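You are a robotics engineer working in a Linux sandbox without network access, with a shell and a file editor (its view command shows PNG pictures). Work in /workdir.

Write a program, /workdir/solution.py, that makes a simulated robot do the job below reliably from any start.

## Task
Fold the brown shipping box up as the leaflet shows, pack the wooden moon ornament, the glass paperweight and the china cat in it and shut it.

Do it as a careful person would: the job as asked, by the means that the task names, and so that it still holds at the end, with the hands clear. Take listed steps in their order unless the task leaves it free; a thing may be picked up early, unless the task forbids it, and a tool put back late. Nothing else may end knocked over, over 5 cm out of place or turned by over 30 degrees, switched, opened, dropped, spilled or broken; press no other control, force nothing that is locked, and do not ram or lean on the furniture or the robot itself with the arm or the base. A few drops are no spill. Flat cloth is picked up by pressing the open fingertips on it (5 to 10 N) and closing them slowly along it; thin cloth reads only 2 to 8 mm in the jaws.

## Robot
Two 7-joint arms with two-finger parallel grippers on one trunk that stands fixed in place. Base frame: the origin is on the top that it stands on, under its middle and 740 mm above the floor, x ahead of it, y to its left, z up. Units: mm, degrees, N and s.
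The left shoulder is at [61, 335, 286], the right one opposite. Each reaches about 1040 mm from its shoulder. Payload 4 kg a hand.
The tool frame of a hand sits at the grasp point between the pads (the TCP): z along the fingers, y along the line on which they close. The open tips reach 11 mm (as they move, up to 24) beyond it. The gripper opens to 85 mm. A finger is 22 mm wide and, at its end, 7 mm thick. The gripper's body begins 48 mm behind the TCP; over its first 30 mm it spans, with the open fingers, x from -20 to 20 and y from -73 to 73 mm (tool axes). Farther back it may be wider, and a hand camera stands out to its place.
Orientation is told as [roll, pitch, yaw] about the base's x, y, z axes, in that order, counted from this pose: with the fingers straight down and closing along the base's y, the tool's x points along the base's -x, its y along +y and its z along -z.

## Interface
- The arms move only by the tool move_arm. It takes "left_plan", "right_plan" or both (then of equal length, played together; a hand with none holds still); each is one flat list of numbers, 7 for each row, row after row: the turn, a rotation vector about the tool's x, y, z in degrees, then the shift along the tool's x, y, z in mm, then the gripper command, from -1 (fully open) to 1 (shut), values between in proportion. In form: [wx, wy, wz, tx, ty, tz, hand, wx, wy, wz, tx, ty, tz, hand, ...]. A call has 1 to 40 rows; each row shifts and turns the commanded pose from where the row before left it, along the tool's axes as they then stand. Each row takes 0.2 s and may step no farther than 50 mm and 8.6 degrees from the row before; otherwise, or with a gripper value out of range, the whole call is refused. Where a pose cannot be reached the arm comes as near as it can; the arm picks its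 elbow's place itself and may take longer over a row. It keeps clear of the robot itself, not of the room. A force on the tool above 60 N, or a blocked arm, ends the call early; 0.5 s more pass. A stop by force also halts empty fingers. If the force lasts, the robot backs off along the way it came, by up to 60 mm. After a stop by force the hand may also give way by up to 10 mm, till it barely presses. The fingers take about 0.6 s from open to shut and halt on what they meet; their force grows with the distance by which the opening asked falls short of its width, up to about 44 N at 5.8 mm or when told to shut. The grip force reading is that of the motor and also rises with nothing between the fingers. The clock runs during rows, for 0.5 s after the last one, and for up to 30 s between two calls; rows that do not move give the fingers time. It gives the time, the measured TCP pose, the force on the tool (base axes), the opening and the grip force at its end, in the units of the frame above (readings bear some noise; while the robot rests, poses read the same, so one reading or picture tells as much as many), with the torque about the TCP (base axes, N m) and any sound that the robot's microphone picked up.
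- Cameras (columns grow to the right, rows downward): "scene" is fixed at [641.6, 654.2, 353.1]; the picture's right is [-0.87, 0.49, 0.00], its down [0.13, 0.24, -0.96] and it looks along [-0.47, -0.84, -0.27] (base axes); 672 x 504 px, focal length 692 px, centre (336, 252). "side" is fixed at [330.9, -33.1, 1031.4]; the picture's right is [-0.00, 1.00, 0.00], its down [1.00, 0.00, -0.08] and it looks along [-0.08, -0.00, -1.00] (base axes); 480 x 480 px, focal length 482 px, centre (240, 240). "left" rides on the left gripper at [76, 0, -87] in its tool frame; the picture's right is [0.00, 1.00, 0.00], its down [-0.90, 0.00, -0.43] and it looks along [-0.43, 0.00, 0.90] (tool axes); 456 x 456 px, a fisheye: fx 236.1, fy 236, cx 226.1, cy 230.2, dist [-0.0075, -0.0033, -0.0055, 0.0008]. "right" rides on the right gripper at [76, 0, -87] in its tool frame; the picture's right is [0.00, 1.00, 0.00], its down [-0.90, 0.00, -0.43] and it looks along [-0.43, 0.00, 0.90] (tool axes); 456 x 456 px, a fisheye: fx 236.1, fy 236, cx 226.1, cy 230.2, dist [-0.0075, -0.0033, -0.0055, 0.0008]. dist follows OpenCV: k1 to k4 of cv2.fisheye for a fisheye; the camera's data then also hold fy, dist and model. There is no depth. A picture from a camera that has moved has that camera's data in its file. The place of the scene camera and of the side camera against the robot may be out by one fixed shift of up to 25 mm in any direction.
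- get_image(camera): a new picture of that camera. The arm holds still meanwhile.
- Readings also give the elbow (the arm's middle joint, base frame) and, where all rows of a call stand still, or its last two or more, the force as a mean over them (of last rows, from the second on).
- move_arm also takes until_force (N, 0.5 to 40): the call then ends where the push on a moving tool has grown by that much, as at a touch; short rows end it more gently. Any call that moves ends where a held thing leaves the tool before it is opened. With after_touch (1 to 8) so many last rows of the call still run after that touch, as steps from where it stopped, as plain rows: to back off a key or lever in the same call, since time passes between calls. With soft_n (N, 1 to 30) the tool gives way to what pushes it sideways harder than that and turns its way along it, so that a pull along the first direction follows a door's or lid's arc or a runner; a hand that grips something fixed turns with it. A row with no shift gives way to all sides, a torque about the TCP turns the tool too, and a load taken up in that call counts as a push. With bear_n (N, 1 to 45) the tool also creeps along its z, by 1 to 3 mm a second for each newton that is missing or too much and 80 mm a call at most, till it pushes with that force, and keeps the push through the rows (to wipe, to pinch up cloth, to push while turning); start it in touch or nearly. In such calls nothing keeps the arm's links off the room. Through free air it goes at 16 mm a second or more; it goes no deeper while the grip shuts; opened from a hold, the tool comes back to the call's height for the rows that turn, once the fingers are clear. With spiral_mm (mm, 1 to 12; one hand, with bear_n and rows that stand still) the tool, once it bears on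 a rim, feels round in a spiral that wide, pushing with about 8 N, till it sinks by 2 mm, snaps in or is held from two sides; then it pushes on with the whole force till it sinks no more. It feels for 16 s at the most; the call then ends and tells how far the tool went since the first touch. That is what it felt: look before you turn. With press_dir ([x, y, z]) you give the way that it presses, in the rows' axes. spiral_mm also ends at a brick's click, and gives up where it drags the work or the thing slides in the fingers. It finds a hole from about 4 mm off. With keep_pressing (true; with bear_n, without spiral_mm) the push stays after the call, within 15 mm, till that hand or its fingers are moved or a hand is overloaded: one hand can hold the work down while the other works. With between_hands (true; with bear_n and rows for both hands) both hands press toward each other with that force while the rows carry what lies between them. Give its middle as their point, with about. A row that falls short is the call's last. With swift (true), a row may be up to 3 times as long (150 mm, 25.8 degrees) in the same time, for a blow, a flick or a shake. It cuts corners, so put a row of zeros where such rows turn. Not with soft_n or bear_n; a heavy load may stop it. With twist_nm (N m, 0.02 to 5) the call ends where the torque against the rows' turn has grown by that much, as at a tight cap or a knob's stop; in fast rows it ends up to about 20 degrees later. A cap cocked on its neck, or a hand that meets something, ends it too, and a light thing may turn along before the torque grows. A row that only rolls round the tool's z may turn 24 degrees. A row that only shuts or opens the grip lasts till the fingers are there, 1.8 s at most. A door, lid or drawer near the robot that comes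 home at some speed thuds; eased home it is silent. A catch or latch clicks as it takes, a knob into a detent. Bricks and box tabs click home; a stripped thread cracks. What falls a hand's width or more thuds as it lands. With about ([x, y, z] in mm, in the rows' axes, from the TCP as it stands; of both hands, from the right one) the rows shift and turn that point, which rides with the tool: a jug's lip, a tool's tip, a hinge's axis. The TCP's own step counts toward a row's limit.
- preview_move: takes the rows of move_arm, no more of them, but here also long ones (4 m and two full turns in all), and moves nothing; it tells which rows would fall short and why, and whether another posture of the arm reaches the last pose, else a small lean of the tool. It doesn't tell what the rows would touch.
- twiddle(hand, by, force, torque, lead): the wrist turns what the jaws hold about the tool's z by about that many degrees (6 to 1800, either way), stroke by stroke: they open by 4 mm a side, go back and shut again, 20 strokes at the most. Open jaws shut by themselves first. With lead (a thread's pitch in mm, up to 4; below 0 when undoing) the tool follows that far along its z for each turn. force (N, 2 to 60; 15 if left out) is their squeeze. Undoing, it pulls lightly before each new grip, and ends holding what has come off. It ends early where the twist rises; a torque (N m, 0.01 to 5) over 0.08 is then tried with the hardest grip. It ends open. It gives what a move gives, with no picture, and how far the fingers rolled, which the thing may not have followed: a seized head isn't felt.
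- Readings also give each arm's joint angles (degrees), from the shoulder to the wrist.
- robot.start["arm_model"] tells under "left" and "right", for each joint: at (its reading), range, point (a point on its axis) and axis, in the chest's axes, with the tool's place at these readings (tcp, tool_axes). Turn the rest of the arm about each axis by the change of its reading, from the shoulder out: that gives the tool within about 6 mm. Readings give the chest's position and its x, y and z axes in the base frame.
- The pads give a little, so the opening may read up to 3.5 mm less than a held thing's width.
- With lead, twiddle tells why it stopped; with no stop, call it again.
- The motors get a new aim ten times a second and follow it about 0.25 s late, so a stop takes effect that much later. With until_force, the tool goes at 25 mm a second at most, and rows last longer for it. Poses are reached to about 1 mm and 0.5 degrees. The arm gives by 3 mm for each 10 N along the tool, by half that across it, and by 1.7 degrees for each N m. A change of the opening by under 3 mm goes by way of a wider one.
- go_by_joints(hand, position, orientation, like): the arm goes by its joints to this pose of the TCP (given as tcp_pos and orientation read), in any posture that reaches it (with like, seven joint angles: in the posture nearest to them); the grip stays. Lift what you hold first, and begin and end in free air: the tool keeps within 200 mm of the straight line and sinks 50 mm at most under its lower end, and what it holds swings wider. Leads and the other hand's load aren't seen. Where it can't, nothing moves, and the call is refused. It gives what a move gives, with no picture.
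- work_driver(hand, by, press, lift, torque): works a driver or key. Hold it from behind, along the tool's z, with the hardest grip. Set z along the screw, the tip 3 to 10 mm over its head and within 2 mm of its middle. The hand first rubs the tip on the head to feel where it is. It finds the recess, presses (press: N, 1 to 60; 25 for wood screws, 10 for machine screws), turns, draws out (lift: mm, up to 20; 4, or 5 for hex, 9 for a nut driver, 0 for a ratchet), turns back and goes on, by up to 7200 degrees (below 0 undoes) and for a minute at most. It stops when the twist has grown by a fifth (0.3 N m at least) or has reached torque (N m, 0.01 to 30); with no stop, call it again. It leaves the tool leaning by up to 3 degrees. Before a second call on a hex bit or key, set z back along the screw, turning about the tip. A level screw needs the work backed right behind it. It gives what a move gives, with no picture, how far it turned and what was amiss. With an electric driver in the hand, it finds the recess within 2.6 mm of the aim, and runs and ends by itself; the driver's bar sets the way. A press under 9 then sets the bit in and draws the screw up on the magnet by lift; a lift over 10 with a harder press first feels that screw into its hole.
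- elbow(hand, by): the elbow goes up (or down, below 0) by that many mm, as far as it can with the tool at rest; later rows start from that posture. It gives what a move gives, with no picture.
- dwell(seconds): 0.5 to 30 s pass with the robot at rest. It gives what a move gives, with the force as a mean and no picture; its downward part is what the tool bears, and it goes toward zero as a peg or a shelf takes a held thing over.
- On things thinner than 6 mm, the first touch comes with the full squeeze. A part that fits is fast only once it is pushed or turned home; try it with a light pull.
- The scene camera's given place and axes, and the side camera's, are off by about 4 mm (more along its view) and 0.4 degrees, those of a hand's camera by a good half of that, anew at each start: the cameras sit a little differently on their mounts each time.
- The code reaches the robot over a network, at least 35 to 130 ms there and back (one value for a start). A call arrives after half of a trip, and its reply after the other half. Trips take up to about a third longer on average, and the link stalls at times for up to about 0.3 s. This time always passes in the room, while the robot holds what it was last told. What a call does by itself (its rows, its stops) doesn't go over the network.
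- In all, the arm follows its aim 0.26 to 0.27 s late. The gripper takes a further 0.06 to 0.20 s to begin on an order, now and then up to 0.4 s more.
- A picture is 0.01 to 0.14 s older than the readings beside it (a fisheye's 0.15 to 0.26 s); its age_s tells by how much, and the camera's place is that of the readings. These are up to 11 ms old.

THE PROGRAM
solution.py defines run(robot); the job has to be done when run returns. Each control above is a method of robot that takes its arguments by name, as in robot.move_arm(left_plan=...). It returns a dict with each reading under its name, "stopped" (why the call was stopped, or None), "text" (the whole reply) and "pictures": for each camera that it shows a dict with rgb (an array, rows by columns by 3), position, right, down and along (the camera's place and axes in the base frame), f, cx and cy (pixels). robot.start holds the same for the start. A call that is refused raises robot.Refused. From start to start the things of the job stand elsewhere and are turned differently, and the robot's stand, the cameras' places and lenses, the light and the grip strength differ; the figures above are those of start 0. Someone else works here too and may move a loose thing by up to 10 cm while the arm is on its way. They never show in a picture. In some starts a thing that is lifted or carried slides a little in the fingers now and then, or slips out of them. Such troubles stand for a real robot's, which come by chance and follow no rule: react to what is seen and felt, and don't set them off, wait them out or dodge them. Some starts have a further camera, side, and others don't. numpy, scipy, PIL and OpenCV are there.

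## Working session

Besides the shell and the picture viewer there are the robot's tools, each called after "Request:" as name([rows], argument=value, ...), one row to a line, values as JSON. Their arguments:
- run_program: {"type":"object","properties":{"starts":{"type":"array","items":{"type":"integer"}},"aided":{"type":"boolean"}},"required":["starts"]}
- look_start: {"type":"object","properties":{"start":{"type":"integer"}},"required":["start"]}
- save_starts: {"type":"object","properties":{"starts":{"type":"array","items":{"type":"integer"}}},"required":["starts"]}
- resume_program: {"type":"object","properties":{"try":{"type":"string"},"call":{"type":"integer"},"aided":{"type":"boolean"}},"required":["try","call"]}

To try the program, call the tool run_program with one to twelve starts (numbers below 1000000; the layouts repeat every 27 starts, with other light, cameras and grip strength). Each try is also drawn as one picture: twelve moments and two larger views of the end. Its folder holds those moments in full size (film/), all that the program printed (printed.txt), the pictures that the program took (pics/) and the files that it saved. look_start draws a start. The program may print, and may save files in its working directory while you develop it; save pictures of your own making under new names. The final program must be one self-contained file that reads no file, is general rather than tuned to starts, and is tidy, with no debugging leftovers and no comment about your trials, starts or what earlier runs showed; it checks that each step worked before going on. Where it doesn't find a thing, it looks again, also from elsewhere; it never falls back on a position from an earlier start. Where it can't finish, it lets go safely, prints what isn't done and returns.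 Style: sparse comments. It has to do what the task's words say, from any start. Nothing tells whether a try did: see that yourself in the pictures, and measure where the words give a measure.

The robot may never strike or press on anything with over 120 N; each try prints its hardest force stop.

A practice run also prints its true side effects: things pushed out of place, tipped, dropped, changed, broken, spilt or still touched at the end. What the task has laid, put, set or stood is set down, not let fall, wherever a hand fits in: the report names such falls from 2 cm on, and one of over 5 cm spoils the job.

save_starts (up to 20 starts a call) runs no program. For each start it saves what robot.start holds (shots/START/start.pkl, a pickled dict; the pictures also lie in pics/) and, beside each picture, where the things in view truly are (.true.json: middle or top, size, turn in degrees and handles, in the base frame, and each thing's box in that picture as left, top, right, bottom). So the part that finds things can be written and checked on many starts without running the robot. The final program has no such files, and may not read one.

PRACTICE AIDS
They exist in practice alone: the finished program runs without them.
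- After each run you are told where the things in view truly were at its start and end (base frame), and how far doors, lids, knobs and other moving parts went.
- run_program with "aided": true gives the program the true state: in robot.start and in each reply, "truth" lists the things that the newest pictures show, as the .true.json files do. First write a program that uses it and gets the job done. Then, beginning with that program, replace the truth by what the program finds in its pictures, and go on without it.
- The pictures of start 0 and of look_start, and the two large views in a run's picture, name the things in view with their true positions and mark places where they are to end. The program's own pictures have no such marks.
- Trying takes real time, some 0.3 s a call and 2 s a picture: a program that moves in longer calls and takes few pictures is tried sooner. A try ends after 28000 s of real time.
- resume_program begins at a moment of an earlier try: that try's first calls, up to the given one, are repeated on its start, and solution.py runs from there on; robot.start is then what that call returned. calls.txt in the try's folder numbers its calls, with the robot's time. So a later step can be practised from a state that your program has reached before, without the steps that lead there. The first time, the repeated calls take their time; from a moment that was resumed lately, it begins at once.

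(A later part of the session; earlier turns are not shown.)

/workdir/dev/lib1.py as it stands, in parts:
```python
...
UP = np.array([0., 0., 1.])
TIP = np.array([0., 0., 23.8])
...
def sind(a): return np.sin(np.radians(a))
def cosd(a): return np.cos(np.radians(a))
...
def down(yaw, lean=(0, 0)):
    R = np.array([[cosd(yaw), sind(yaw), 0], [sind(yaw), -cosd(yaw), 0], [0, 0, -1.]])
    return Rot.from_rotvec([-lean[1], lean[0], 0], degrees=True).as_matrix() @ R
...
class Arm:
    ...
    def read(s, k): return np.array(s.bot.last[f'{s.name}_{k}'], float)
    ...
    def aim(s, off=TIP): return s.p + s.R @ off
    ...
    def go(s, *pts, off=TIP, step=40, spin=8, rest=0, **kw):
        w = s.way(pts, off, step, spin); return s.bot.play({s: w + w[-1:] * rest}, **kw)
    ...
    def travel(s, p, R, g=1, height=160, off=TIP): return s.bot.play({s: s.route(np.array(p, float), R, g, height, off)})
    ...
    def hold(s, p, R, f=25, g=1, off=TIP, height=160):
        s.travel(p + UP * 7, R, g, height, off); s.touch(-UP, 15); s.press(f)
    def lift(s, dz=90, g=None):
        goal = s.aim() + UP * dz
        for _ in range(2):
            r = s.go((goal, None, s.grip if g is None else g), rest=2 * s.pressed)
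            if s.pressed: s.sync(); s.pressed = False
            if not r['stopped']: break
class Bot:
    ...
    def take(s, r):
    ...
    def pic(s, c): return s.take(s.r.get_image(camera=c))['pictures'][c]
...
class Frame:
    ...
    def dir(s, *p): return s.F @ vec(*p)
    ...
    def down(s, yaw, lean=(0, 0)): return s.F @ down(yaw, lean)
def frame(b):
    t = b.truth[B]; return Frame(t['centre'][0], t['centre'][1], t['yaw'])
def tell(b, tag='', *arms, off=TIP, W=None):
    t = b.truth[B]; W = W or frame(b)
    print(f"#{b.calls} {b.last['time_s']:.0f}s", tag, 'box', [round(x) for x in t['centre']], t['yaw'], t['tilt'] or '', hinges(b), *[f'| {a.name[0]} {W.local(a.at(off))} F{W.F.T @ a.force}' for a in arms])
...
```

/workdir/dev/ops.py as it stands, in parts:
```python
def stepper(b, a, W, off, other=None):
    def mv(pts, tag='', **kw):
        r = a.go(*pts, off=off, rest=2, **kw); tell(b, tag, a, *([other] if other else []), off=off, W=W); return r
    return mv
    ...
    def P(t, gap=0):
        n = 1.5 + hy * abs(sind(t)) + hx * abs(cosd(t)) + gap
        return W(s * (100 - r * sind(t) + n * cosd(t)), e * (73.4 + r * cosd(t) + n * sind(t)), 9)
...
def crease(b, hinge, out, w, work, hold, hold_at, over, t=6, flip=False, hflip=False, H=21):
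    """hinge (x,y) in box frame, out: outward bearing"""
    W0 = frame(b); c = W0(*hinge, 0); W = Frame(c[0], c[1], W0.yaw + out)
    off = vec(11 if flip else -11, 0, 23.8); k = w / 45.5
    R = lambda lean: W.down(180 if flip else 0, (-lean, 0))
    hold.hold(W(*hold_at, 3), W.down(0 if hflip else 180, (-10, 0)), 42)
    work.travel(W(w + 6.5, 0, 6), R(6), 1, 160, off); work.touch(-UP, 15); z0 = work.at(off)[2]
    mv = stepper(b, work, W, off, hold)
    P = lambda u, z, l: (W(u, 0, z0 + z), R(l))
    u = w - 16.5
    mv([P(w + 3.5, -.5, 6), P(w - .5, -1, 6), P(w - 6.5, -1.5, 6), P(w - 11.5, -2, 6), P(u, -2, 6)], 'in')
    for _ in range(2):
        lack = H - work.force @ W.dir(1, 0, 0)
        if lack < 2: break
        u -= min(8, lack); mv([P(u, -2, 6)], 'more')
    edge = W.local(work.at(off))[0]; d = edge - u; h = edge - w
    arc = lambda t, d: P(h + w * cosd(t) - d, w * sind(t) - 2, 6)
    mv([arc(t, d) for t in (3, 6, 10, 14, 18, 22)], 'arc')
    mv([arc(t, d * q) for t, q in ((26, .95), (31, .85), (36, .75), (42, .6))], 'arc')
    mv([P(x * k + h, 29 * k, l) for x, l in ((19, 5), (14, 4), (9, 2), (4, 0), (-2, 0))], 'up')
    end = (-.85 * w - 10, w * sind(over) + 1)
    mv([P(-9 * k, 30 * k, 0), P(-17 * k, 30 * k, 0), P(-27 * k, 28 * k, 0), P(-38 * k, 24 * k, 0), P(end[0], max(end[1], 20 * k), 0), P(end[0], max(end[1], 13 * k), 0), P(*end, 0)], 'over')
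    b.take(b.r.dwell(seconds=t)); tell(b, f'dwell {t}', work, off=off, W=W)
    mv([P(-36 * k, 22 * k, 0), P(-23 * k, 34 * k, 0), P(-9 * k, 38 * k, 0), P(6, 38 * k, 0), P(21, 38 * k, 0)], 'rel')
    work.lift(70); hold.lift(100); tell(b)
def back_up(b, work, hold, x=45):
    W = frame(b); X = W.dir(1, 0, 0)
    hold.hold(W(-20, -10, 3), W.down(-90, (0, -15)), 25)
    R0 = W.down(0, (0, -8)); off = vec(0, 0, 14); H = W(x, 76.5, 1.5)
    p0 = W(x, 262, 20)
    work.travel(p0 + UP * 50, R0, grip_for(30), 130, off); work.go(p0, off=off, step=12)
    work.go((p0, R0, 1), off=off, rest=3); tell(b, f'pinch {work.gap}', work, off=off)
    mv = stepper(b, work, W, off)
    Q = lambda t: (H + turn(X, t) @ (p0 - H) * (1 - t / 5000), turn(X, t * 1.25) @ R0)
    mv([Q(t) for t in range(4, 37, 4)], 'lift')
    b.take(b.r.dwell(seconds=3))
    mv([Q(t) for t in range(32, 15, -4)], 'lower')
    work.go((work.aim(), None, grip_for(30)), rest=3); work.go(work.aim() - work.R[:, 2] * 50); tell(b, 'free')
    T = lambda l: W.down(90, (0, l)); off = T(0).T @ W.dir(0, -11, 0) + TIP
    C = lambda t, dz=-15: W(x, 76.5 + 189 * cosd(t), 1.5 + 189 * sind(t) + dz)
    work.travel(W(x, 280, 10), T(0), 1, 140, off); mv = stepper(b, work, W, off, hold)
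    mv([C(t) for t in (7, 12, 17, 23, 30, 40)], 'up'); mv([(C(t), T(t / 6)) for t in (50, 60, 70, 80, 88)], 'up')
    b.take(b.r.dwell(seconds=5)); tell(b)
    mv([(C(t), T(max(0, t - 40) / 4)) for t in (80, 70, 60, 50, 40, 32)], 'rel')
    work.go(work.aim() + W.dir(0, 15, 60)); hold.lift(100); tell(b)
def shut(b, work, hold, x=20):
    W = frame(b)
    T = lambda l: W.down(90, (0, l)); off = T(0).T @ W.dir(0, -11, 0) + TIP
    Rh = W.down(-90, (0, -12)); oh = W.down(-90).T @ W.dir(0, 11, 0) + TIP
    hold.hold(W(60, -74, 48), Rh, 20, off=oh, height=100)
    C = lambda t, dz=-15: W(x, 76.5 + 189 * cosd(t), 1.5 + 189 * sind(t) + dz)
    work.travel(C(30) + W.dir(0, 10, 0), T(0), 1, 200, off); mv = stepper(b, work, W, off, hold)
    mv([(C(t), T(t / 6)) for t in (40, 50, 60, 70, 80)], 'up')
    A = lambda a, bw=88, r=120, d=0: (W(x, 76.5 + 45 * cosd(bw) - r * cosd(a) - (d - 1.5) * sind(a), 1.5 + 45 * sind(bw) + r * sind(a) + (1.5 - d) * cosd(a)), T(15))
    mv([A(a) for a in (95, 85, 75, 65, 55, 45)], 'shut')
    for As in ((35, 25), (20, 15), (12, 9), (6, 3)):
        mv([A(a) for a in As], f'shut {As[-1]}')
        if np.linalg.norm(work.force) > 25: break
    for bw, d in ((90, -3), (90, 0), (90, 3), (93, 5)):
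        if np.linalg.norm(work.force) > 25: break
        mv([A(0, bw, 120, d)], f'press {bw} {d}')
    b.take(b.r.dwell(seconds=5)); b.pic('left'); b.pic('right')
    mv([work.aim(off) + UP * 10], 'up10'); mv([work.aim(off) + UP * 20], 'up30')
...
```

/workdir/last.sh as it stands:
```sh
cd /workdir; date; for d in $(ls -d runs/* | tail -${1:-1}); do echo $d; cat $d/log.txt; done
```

```bash
cd /workdir/dev; python3 - <<'EOF'
s=open('ops.py').read()
s=s.replace("""    end = (-.85 * w - 10, w * sind(over) + 1)
    mv([P(-9 * k, 30 * k, 0), P(-17 * k, 30 * k, 0), P(-27 * k, 28 * k, 0), P(-38 * k, 24 * k, 0), P(end[0], max(end[1], 20 * k), 0), P(end[0], max(end[1], 13 * k), 0), P(*end, 0)], 'over')
""","""    end = (-.85 * w - 10, w * sind(over) + 1)
    if over < 135:
        u = 22.5 * cosd(over) / sind(over) + 1.8 - 4
        mv([P(u / 2, 24, 0), P(u, 24, 0)], 'over')
    else: mv([P(-9 * k, 30 * k, 0), P(-17 * k, 30 * k, 0), P(-27 * k, 28 * k, 0), P(-38 * k, 24 * k, 0), P(end[0], max(end[1], 20 * k), 0), P(end[0], max(end[1], 13 * k), 0), P(*end, 0)], 'over')
""").replace("""    mv([P(-36 * k, 22 * k, 0), P(-23 * k, 34 * k, 0), P(-9 * k, 38 * k, 0), P(6, 38 * k, 0), P(21, 38 * k, 0)], 'rel')""",
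"""    if over < 135:
        for u in (-8, -3, 0, 3, 6, 9, 12, 25): mv([P(u, 24, 0)], 'rel')
    else: mv([P(-36 * k, 22 * k, 0), P(-23 * k, 34 * k, 0), P(-9 * k, 38 * k, 0), P(6, 38 * k, 0), P(21, 38 * k, 0)], 'rel')""")
s=s[:s.index('def back_up')]+'''def back_up(b, work, hold, x=45):
    W = frame(b)
    hold.hold(W(-20, -10, 3), W.down(-90, (0, -12)), 25)
    T = lambda l: W.down(90, (0, l)); off = T(0).T @ W.dir(0, -11, 0) + TIP
    C = lambda t, dz=-15, r=189: W(x, 76.5 + r * cosd(t), 1.5 + r * sind(t) + dz)
    work.travel(W(x, 290, 10), T(0), 1, 140, off); mv = stepper(b, work, W, off, hold)
    mv([W(x, 280, 3), W(x, 270, 3), W(x, 263, 3)], 'in')
    mv([C(t, 0, 186) for t in (2, 5, 8, 12)], 'up'); mv([C(t, 0, 186) for t in (16, 20, 25)], 'up')
    mv([C(30, -5), C(35, -10), C(40)], 'up'); mv([(C(t), T(t / 6)) for t in (50, 60, 70, 80, 88, 94)], 'up')
    b.take(b.r.dwell(seconds=3)); tell(b)
    mv([(C(t), T(max(0, t - 40) / 4)) for t in (80, 70, 60, 50, 40, 32)], 'rel')
    work.go(work.aim() + W.dir(0, 15, 60)); hold.lift(100); tell(b)
def shut(b, work, hold, x=-20, hx=65):
    W = frame(b)
    T = lambda l: W.down(90, (0, l)); off = T(0).T @ W.dir(0, -11, 0) + TIP
    Rh = lambda l: W.down(-90, (0, -l)); oh = Rh(0).T @ W.dir(0, -.5, 0) + TIP
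    hold.hold(W(hx, -78, 48), Rh(22), 15, off=oh, height=100); hp = hold.aim(oh)
    C = lambda t, dz=-15: W(x, 76.5 + 189 * cosd(t), 1.5 + 189 * sind(t) + dz)
    work.travel(C(30) + W.dir(0, 10, 0), T(0), 1, 200, off); mv = stepper(b, work, W, off, hold)
    mv([(C(t), T(t / 4)) for t in (40, 50, 60, 70, 80)], 'up')
    A = lambda a, r=90, d=0: (W(x, 76.5 - r * cosd(a) - (d - 1.5) * sind(a), 46.5 + r * sind(a) + (1.5 - d) * cosd(a)), T(25))
    mv([A(a, 80 + a / 2) for a in (95, 85, 75, 65, 55, 45, 35, 26)], 'shut'); b.pic(hold.name)
    for l in (14, 7, 0):
        hold.go((hp, Rh(l)), off=oh, spin=3, rest=2); tell(b, f'roll {l}', work, hold, W=W)
    b.pic(hold.name)
    for a in (22, 18, 15, 12, 9):
        mv([A(a)], f'shut {a}')
        if np.linalg.norm(work.force) > 25: break
    hold.go((hp, Rh(12)), off=oh, spin=4); hold.lift(60); mv = stepper(b, work, W, off)
    for a, d in ((6, 0), (3, 0), (0, 0), (0, 3), (0, 6), (0, 9)):
        if np.linalg.norm(work.force) > 15: break
        mv([A(a, 90, d)], f'press {a} {d}')
    b.take(b.r.dwell(seconds=3))
    mv([work.aim(off) + UP * 10], 'up10'); mv([work.aim(off) + UP * 20], 'up30')
    work.go(work.aim() + UP * 130, step=12); tell(b)
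    b.take(b.r.dwell(seconds=20)); tell(b)
'''
open('ops.py','w').write(s)
EOF
cat > e11.py <<'EOF'
def run(robot):
    b = Bot(robot); tell(b); L, R = b.left, b.right
    W = frame(b); L.lift(80); L.travel(W(170, 260, 200), W.down(0)); R.lift(60)
    crease(b, (94.6, 205), 0, 37.4, L, R, (-140, 0), 172)
    crease(b, (-94.6, 205), 180, 37.4, R, L, (-140, 0), 172)
    W = frame(b); L.travel(W(100, 330, 200), W.down(90))
    crease(b, (45, 264.6), 90, 38.4, L, R, (-125, 0), 125)
    W = frame(b); L.lift(60); R.lift(60)
    back_up(b, L, R)
    b.pic('left'); b.pic('right')
    shut(b, L, R)
    b.pic('left'); b.pic('right')
EOF
cat lib1.py ops.py e11.py > ../solution.py
```

```text
(no output)
```

Request:
resume_program(try="032_start17", call=123, aided=true)

```text
start 17: the program ran to its end; ended at 465 s after 104 calls; force stops 0; side effects: none; picture: runs/039_start17/film.png
truly, at the start (base frame, mm): brown shipping box middle [184.0, 147.0, 2.0], turned -10.0 degrees; wooden moon ornament middle [158.0, 597.0, 14.0], turned -8.0 degrees; brown shipping box inside top [184.0, 149.0, 3.0], turned -10.0 degrees; glass paperweight middle [352.0, 532.0, 16.0], turned -74.0 degrees; china cat middle [261.0, 494.0, 14.0], turned 14.0 degrees; brown shipping box right front ear middle [286.0, 26.0, 2.0], turned to -0.0 degrees (shut 90.0, open 0.0); brown shipping box right side middle [304.0, 127.0, 2.0], turned to 0.0 degrees (shut 90.0, open 0.0); brown shipping box front wall middle [167.0, 50.0, 2.0], turned to -0.0 degrees (shut 90.0, open 0.0); brown shipping box wall top middle [163.0, 24.0, 2.0], turned to -0.0 degrees (shut 90.0, open 0.0); brown shipping box inner wall middle [158.0, -1.0, 2.0], turned to 0.0 degrees (shut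 90.0, open 0.0); brown shipping box right back ear middle [321.0, 224.0, 2.0], turned to 0.0 degrees (shut 90.0, open 0.0); brown shipping box lid flap middle [232.0, 426.0, 2.0], turned to 0.0 degrees (shut 90.0, open 0.0); brown shipping box right lid wing middle [328.0, 322.0, 2.0], turned to 0.0 degrees (shut 90.0, open 0.0); brown shipping box back wall middle [201.0, 245.0, 2.0], turned to -0.0 degrees (shut 90.0, open 0.0); model tree middle [235.0, 770.0, 22.0], turned 90.0 degrees; brown shipping box lid middle [217.0, 338.0, 2.0], turned to 0.0 degrees (shut 90.0, open 0.0)
truly, at the end (base frame, mm): brown shipping box middle [262.0, -58.0, 2.0], turned 1.0 degrees; wooden moon ornament middle [158.0, 597.0, 14.0], turned -8.0 degrees; brown shipping box inside top [262.0, -57.0, 3.0], turned 1.0 degrees; glass paperweight middle [352.0, 532.0, 16.0], turned -74.0 degrees; china cat middle [261.0, 494.0, 14.0], turned 14.0 degrees; brown shipping box wall top middle [263.0, -132.0, 47.0], turned to 88.7 degrees (shut 90.0, open 0.0); brown shipping box front wall middle [263.0, -135.0, 24.0], turned to 89.3 degrees (shut 90.0, open 0.0); brown shipping box inner wall middle [263.0, -128.0, 25.0], turned to 90.4 degrees (shut 90.0, open 0.0); brown shipping box right side middle [361.0, -57.0, 24.0], turned to 91.1 degrees (shut 90.0, open 0.0); brown shipping box right back ear middle [334.0, 17.0, 23.0], turned to 87.9 degrees (shut 90.0, open 0.0); brown shipping box left side middle [163.0, -60.0, 24.0], turned to 89.2 degrees (shut 90.0, open 0.0); brown shipping box left back ear middle [187.0, 16.0, 24.0], turned to 86.0 degrees (shut 90.0, open 0.0); brown shipping box back wall middle [260.0, 41.0, 2.0], turned to -0.0 degrees (shut 90.0, open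 0.0); brown shipping box left lid wing middle [168.0, 137.0, 18.0], turned to 101.8 degrees (shut 90.0, open 0.0); brown shipping box lid middle [259.0, 135.0, 2.0], turned to 0.0 degrees (shut 90.0, open 0.0); brown shipping box right lid wing middle [350.0, 139.0, 18.0], turned to 101.9 degrees (shut 90.0, open 0.0)
truly, parts that move: brown shipping box right front ear turns from 90 (shut) to 0 (open) degrees: -0 at the start, -0 to -0 on the way, -0 at the end; brown shipping box right side turns from 90 (shut) to 0 (open) degrees: 0 at the start, 0 to 91.2 on the way, 91.1 at the end; brown shipping box front wall turns from 90 (shut) to 0 (open) degrees: -0 at the start, -0 to 90.6 on the way, 89.3 at the end; brown shipping box wall top turns from 90 (shut) to 0 (open) degrees: -0 at the start, -0 to 88.7 on the way, 88.7 at the end; brown shipping box inner wall turns from 90 (shut) to 0 (open) degrees: 0 at the start, 0 to 90.5 on the way, 90.4 at the end; brown shipping box right back ear turns from 90 (shut) to 0 (open) degrees: 0 at the start, 0 to 88 on the way, 87.9 at the end; brown shipping box lid flap turns from 90 (shut) to 0 (open) degrees: 0 at the start, 0 to 126.3 on the way, 73.5 at the end; brown shipping box right lid wing turns from 90 (shut) to 0 (open) degrees: 0 at the start, 0 to 172 on the way, 101.9 at the end
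```

```bash
/workdir/last.sh | sed 's/RS=.*IW=[0-9]*//; s/RW=102 LW=102//' | cut -c1-200 | tail -n +24
```

```text
#42 352s arc box [261, -59, 2] 1.0   FL=20  | l [32.4  3.5 12.1] F[27.7 -0.8  3.9] | r [-115.2   -0.7    5.8] F[-14.    6.4  44.2]
#43 353s arc box [261, -59, 2] 1.0   FL=44  | l [25.   3.3 25.4] F[16.8  1.5  9.2] | r [-115.3   -0.7    5.7] F[-14.    6.8  44.5]
#44 355s up box [261, -59, 2] 1.0   FL=94  | l [-2.5 -0.1 24.4] F[4.9 0.3 1.4] | r [-115.2   -0.8    5.8] F[-12.8   7.   42.6]
#45 357s over box [261, -59, 2] 1.0   FL=126  | l [-16.9   0.8  23.9] F[ 3.7 -0.1  0.9] | r [-115.2   -0.9    5.8] F[-13.    7.   42.6]
#46 363s dwell 6 box [261, -58, 2] 1.0   FL=126  | l [-16.8   0.8  23.8] F[3.5 0.3 1.1]
#47 365s rel box [261, -58, 2] 1.0   FL=109  | l [-8.2  0.7 23.5] F[ 1.7 -0.8  1.2] | r [-114.9   -1.     5.8] F[-12.8   6.5  42.6]
#48 366s rel box [262, -58, 2] 1.0   FL=94  | l [-1.6  1.2 23. ] F[ 1.7  0.5 -0.2] | r [-114.9   -1.1    5.8] F[-12.2   7.1  42. ]
#49 367s rel box [262, -58, 2] 1.0   FL=88  | l [ 1.1 -0.2 23.3] F[ 0.9 -0.1  0.1] | r [-114.8   -1.1    5.8] F[-12.2   6.6  42.1]
#50 368s rel box [262, -58, 2] 1.0   FL=84  | l [ 3.4  0.3 23.5] F[ 0.4  0.1 -0.2] | r [-114.8   -1.1    5.8] F[-12.2   6.4  42.4]
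#51 369s rel box [262, -58, 2] 1.0   FL=80  | l [ 6.5  0.4 23.8] F[ 0.5 -0.3 -0.2] | r [-114.7   -1.1    5.9] F[-12.2   5.9  42.1]
#52 370s rel box [262, -58, 2] 1.0   FL=75  | l [ 9.6  0.2 23.7] F[-0.1  0.1  0.1] | r [-114.7   -1.2    5.9] F[-12.1   5.7  41.7]
#53 372s rel box [262, -58, 2] 1.0   FL=74  | l [12.8 -0.1 24. ] F[-0.   0.3 -0.2] | r [-114.9   -1.2    5.8] F[-11.9   5.5  41.9]
#54 373s rel box [262, -58, 2] 1.0   FL=74  | l [24.7 -0.7 24.1] F[ 0.2  0.2 -0.2] | r [-114.9   -1.2    5.8] F[-11.7   5.8  41.4]
#56 376s  box [262, -58, 2] 1.0   FL=74 
#63 386s in box [262, -58, 2] 1.0   FL=90  | l [ 44.2 265.5   6. ] F[-0.1  1.3  0.7] | r [-20.    2.1   7.1] F[-2.  -1.9 26.3]
#64 388s up box [262, -59, 1] 1.0   BW=6 LID=6 FL=82  | l [ 43.7 261.3  42.5] F[-0.9  2.5  0.5] | r [-19.9   2.1   7.1] F[-2.  -1.9 26. ]
#65 389s up box [262, -59, 1] 1.0   BW=12 LID=12 FL=86  | l [ 44.2 247.3  82.6] F[-0.7  2.6  0.3] | r [-19.9   2.1   7.1] F[-1.6 -2.  26.2]
#66 391s up box [262, -59, 2] 1.0   FL=74  | l [ 44.8 221.8 109.6] F[-0.5 -0.2  0.3] | r [-19.9   2.1   7.1] F[-1.4 -2.1 26.2]
#67 393s up box [262, -58, 2] 1.0   FL=74  | l [ 45.2  64.2 176. ] F[-0.  -0.3  0. ] | r [-19.8   2.1   7.1] F[-1.7 -2.  26.3]
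#68 397s  box [262, -58, 2] 1.0   FL=74 
#69 399s rel box [262, -58, 2] 1.0   FL=74  | l [ 45.4 239.3  89.4] F[-0.   0.3 -0.8] | r [-19.8   2.1   7.1] F[-1.8 -1.6 26.1]
#71 402s  box [262, -59, 2] 1.0   FL=74 
#78 412s up box [262, -58, 2] 1.0   FL=74  | l [-17.8 112.3 176.2] F[-0.1 -0.4  0.2] | r [ 63.6 -65.2  51.9] F[-0.7 -0.8 15.4]
#79 415s shut box [262, -58, 2] 1.0   FL=74  | l [-20.4  -2.1  90.3] F[-0.1 -0.2 -0.1] | r [ 63.6 -65.2  51.9] F[-0.8 -1.2 15.9]
#81 416s roll 14 box [262, -58, 2] 1.0   FL=74  | l [-20.4   7.8  85.9] F[ 0.1  0.2 -0.1] | r [ 63.6 -75.6  47.4] F[-2.1 -1.4 14.7]
#82 418s roll 7 box [262, -58, 2] 1.0   FL=74  | l [-20.5   8.   85.9] F[ 0.1  0.1 -0.2] | r [ 63.9 -75.5  47.4] F[-1.7 -2.  14.3]
#83 420s roll 0 box [262, -58, 2] 1.0   FL=74  | l [-20.5   8.   85.9] F[0.4 0.4 0. ] | r [ 64.  -74.8  47.7] F[-3.  -1.4 16.9]
#85 421s shut 22 box [262, -58, 2] 1.0   FL=74  | l [-19.5  -2.1  83. ] F[ 0.1 -0.4  0.1] | r [ 64.  -63.8  47.8] F[-1.8 -1.2 15.5]
#86 422s shut 18 box [262, -58, 2] 1.0   FL=74  | l [-19.2  -4.2  78.1] F[ 0.1  0.1 -0.1] | r [ 64.  -63.8  47.9] F[-1.6 -1.2 14. ]
#87 423s shut 15 box [262, -58, 2] 1.0   FL=74  | l [-20.   -5.8  73. ] F[-0.2 -0.  -0.3] | r [ 64.  -63.8  47.9] F[-1.3 -0.9 13.7]
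#88 424s shut 12 box [262, -58, 2] 1.0   FL=74  | l [-19.2  -7.1  68.1] F[ 0.1 -0.2  0.1] | r [ 64.  -63.8  47.9] F[-1.1 -1.  13.8]
#89 426s shut 9 box [262, -58, 2] 1.0   FL=74  | l [-19.5  -8.6  64.2] F[0.  0.1 0. ] | r [ 64.  -63.8  47.9] F[-1.5 -0.9 13.4]
#92 429s press 6 0 box [262, -58, 2] 1.0   FL=74  | l [-19.2  -9.4  59.3] F[ 0.4 -0.  -0.3]
#93 431s press 3 0 box [262, -58, 2] 1.0   FL=74  | l [-18.7  -9.5  54.6] F[0.1 0.  0. ]
#94 432s press 0 0 box [262, -58, 2] 1.0   FL=74  | l [-18.7 -10.   49.6] F[ 0.1  0.2 -0.2]
#95 433s press 0 3 box [262, -58, 2] 1.0   FL=74  | l [-18.8 -10.   47. ] F[ 0.2 -0.2 -0.1]
#96 434s press 0 6 box [262, -58, 2] 1.0   FL=74  | l [-19.  -10.   44.2] F[-0.1  0.1 -0.1]
#97 435s press 0 9 box [262, -58, 2] 1.0   FL=74  | l [-18.8 -10.   41.1] F[-0.1  0.4  0. ]
#99 440s up10 box [262, -58, 2] 1.0   FL=74  | l [-19.1  -9.8  50.6] F[0.1 0.2 0.3]
#100 441s up30 box [262, -58, 2] 1.0   FL=74  | l [-18.7 -10.2  71.9] F[-0.   0.1  0.2]
#101 444s  box [262, -58, 2] 1.0   FL=74 
#102 465s  box [262, -58, 2] 1.0   FL=74 
```

```bash
cd /workdir; ls; ls dev; wc -l dev/*.py; cat dev/lib1.py
```

```text
dev
last.sh
m1.png
m2.png
mont.py
pics
runs
shots
solution.py
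start0
cam.py
e1.py
e10.py
e11.py
e12.py
e2.py
e3.py
e4.py
e5.py
e6.py
e7.py
e8.py
e9.py
layouts.py
lib0.py
lib1.py
ops.py
   16 dev/cam.py
   16 dev/e1.py
   30 dev/e10.py
   12 dev/e11.py
    7 dev/e12.py
   21 dev/e2.py
   38 dev/e3.py
   43 dev/e4.py
   24 dev/e5.py
   41 dev/e6.py
   30 dev/e7.py
   18 dev/e8.py
    7 dev/e9.py
   34 dev/layouts.py
   91 dev/lib0.py
  151 dev/lib1.py
  150 dev/ops.py
  729 total
import numpy as np, cv2
from scipy.spatial.transform import Rotation as Rot
np.set_printoptions(precision=1, suppress=True, linewidth=200)
UP = np.array([0., 0., 1.])
TIP = np.array([0., 0., 23.8])
OPEN_TIP = np.array([0., 0., 10.5])
def vec(*a): return np.array(a, float)
def unit(v):
    v = np.array(v, float); return v / np.linalg.norm(v)
def sind(a): return np.sin(np.radians(a))
def cosd(a): return np.cos(np.radians(a))
def wrap(a): return (a + 180) % 360 - 180
def bearing(v): return np.degrees(np.arctan2(v[1], v[0]))
def turn(axis, deg): return Rot.from_rotvec(unit(axis) * np.radians(deg)).as_matrix()
def angle_between(A, B): return np.degrees(Rot.from_matrix(A.T @ B).magnitude())
def down(yaw, lean=(0, 0)):
    R = np.array([[cosd(yaw), sind(yaw), 0], [sind(yaw), -cosd(yaw), 0], [0, 0, -1.]])
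    return Rot.from_rotvec([-lean[1], lean[0], 0], degrees=True).as_matrix() @ R
def yaw_lean(R):
    b = -R[:, 2]; n = np.hypot(b[0], b[1])
    lean = b[:2] / max(n, 1e-9) * np.degrees(np.arctan2(n, b[2]))
    return bearing(Rot.from_rotvec([lean[1], -lean[0], 0], degrees=True).apply(R[:, 0])), lean
def still(n): return n
class Arm:
    def __init__(s, bot, name):
        s.bot, s.name = bot, name
        s.sign = 1 if name == 'left' else -1
        s.shoulder = vec(60, 330 * s.sign, 286)
        s.pressed = False
        s.sync(); s.grip = 1 - 2 * min(85, s.gap) / 85
    def read(s, k): return np.array(s.bot.last[f'{s.name}_{k}'], float)
    @property
    def pose(s): return s.read('tcp_pos'), Rot.from_euler('xyz', s.read('orientation'), degrees=True).as_matrix() @ np.diag([-1., 1, -1])
    @property
    def gap(s): return float(s.read('finger_gap'))
    @property
    def force(s): return s.read('mean force' if s.name + '_mean force' in s.bot.last else 'contact_force')
    def sync(s): s.p, s.R = s.pose
    def at(s, off=TIP):
        p, R = s.pose; return p + R @ off
    def aim(s, off=TIP): return s.p + s.R @ off
    def way(s, pts, off=TIP, step=40, spin=8):
        """pts: (point, R or None, grip or None)"""
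        out = []; a, A, g = s.aim(off), s.R, s.grip
        for w in pts:
            w = w if isinstance(w, tuple) else (w,)
            b = np.array(w[0], float); B = w[1] if len(w) > 1 and w[1] is not None else A
            h = w[2] if len(w) > 2 else g
            r = Rot.from_matrix(A.T @ B).as_rotvec(); d = np.linalg.norm(r)
            n = max(1, int(np.ceil(max(np.linalg.norm(b - a) / step, (np.linalg.norm(b - a) + d * np.linalg.norm(off)) / 48, np.degrees(d) / spin) - 1e-6)))
            for k in range(1, n + 1):
                R = A @ Rot.from_rotvec(r * k / n).as_matrix()
                out.append((a + (b - a) * k / n - R @ off, R, h))
            a, A, g = b, B, h
        return out
    def go(s, *pts, off=TIP, step=40, spin=8, rest=0, **kw):
        w = s.way(pts, off, step, spin); return s.bot.play({s: w + w[-1:] * rest}, **kw)
    def route(s, p, R, g, height, off=TIP):
        a = s.aim(); b = p + R @ (TIP - off); (y0, l0), (y1, l1) = yaw_lean(s.R), yaw_lean(R)
        top = lambda q, M: vec(q[0], q[1], max(q[2], height))
        A, B = top(a, s.R), top(b, R)
        wa, wb = A - s.R[:, 2] * 333 - s.shoulder, B - R[:, 2] * 333 - s.shoulder
        h0, h1 = bearing(wa), bearing(wb); r0, r1 = np.hypot(*wa[:2]), np.hypot(*wb[:2])
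        t0, t1 = h0 + wrap(y0 - h0), h1 + wrap(y1 - h1)
        n = int(np.ceil(max(abs(t1 - t0) / 8, np.linalg.norm(l1 - l0) / 8, np.linalg.norm(B - A) / 45, 1)))
        pts = [(A, s.R)] if A[2] > a[2] + 1 else []
        for k in np.arange(1, n + 1) / n:
            M = down(t0 + (t1 - t0) * k, l0 + (l1 - l0) * k); q = A + (B - A) * k
            w = (q - M[:, 2] * 333 - s.shoulder)[:2]; r = np.linalg.norm(w)
            q = q + np.r_[w / r * max(0, min(r0, r1, 300) - r), 0]
            pts.append((q, M, g))
        return s.way(pts + [(b, R, g)], step=48, spin=8.5)
    def travel(s, p, R, g=1, height=160, off=TIP): return s.bot.play({s: s.route(np.array(p, float), R, g, height, off)})
    def raise_elbow(s):
        e = s.read('elbow'); t = s.bot.last['time_s']; s.bot.take(s.bot.r.elbow(hand=s.name, by=200)); print('elbow', s.name, e, s.read('elbow'), s.read('joint angles'), round(s.bot.last['time_s'] - t, 1))
    def touch(s, d, dist, f=3, step=3):
        r = s.go(s.aim() + unit(d) * dist, step=step, until_force=f); return bool(r['stopped'])
    def press(s, f, d=-UP, rows=4):
        s.pressed = True
        return s.bot.play({s: [(s.p, s.R, s.grip)] * rows}, bear_n=f, keep_pressing=True, press_dir=[float(x) for x in s.R.T @ d])
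    def hold(s, p, R, f=25, g=1, off=TIP, height=160):
        s.travel(p + UP * 7, R, g, height, off); s.touch(-UP, 15); s.press(f)
    def lift(s, dz=90, g=None):
        goal = s.aim() + UP * dz
        for _ in range(2):
            r = s.go((goal, None, s.grip if g is None else g), rest=2 * s.pressed)
            if s.pressed: s.sync(); s.pressed = False
            if not r['stopped']: break
class Bot:
    def __init__(s, robot):
        s.r = robot; s.truth = {}; s.calls = 0
        s.take(robot.start); s.calls = 0
        s.left, s.right = Arm(s, 'left'), Arm(s, 'right')
    def take(s, r):
        s.calls += 1
        if 'left_tcp_pos' in r: s.last = r
        odd = [l[:160] for l in r.get('text', '').split('\n') if l.strip() and not l.startswith(('left', 'right', 'time_s', 'chest', 'head pan', 'truth', 'stopped', 'taken', 'stops so far', 'hardest'))]
        if odd: print('TEXT', s.calls, odd)
        t = r.get('truth')
        if t:
            for x in (t['things'] if isinstance(t, dict) else t): s.truth[x['name']] = x
        return r
    def pic(s, c): return s.take(s.r.get_image(camera=c))['pictures'][c]
    def play(s, paths, **kw):
        n = max(map(len, paths.values()))
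        paths = {a: p + p[-1:] * (n - len(p)) for a, p in paths.items()}
        for i in range(0, n, 40):
            plans = {}
            for a, path in paths.items():
                rows = []
                for p, R, g in path[i:i + 40]:
                    rows += [*Rot.from_matrix(a.R.T @ R).as_rotvec(degrees=True), *(a.R.T @ (p - a.p)), g]
                    a.p, a.R, a.grip = p, R, g
                plans[a.name + '_plan'] = [float(x) for x in rows]
            r = s.take(s.r.move_arm(**plans, **kw))
            if r['stopped']:
                if 'changed by as much' not in r['stopped'] and 'held thing left' not in r['stopped']: print('STOP', s.calls, r['stopped'][:200])
                for a in paths: a.sync()
                break
            for a in paths:
                e, t = np.linalg.norm(a.pose[0] - a.p), angle_between(a.pose[1], a.R)
                if np.linalg.norm(a.force) < 2.5 and 'bear_n' not in kw and (e > 6 or t > 2.5) and not a.pressed:
                    print('RESYNC', s.calls, a.name, round(e, 1), round(t, 1), a.read('joint angles'), [l for l in r['text'].split('\n') if 'short' in l][:1])
                    a.sync()
        return r
B = 'brown shipping box'
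LOG = open('log.txt', 'a')
def print(*a):
    LOG.write(' '.join(str(x) for x in a) + '\n'); LOG.flush()
SHORT = {'right side':'RS','left side':'LS','right front ear':'RFE','left front ear':'LFE','right back ear':'RBE','left back ear':'LBE','front wall':'FW','wall top':'WT','inner wall':'IW','back wall':'BW','lid':'LID','lid flap':'FL','right lid wing':'RW','left lid wing':'LW'}
def hinges(b):
    H = {SHORT[n[19:]]: t['now'] for n, t in b.truth.items() if n.startswith(B) and 'now' in t}
    return ' '.join(f'{k}={H[k]:.0f}' for k in SHORT.values() if k in H and abs(H[k]) > .7)
def ang(b, k): return b.truth[B + ' ' + [n for n in SHORT if SHORT[n] == k][0]]['now']
class Frame:
    def __init__(s, x, y, yaw): s.c, s.yaw, s.F = vec(x, y, 0), yaw, turn(UP, yaw)
    def __call__(s, *p): return s.c + s.F @ vec(*p)
    def dir(s, *p): return s.F @ vec(*p)
    def local(s, p): return s.F.T @ (p - s.c)
    def down(s, yaw, lean=(0, 0)): return s.F @ down(yaw, lean)
def frame(b):
    t = b.truth[B]; return Frame(t['centre'][0], t['centre'][1], t['yaw'])
def tell(b, tag='', *arms, off=TIP, W=None):
    t = b.truth[B]; W = W or frame(b)
    print(f"#{b.calls} {b.last['time_s']:.0f}s", tag, 'box', [round(x) for x in t['centre']], t['yaw'], t['tilt'] or '', hinges(b), *[f'| {a.name[0]} {W.local(a.at(off))} F{W.F.T @ a.force}' for a in arms])
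def drag(b, a, goal, f=10, gain=1.2):
    W = frame(b); G = Frame(*goal); R = W.down(0)
    a.travel(W(0, 30, 10), R, -1, 200, OPEN_TIP); a.touch(-UP, 15); a.press(f)
    p = a.aim(OPEN_TIP); q = G(*W.local(p))
    a.go((p + (q - p) * gain, turn(UP, wrap(G.yaw - W.yaw) * 1.5) @ R), off=OPEN_TIP, step=6, spin=1.5, bear_n=f)
    tell(b, 'dragged', a); a.lift(30)
```

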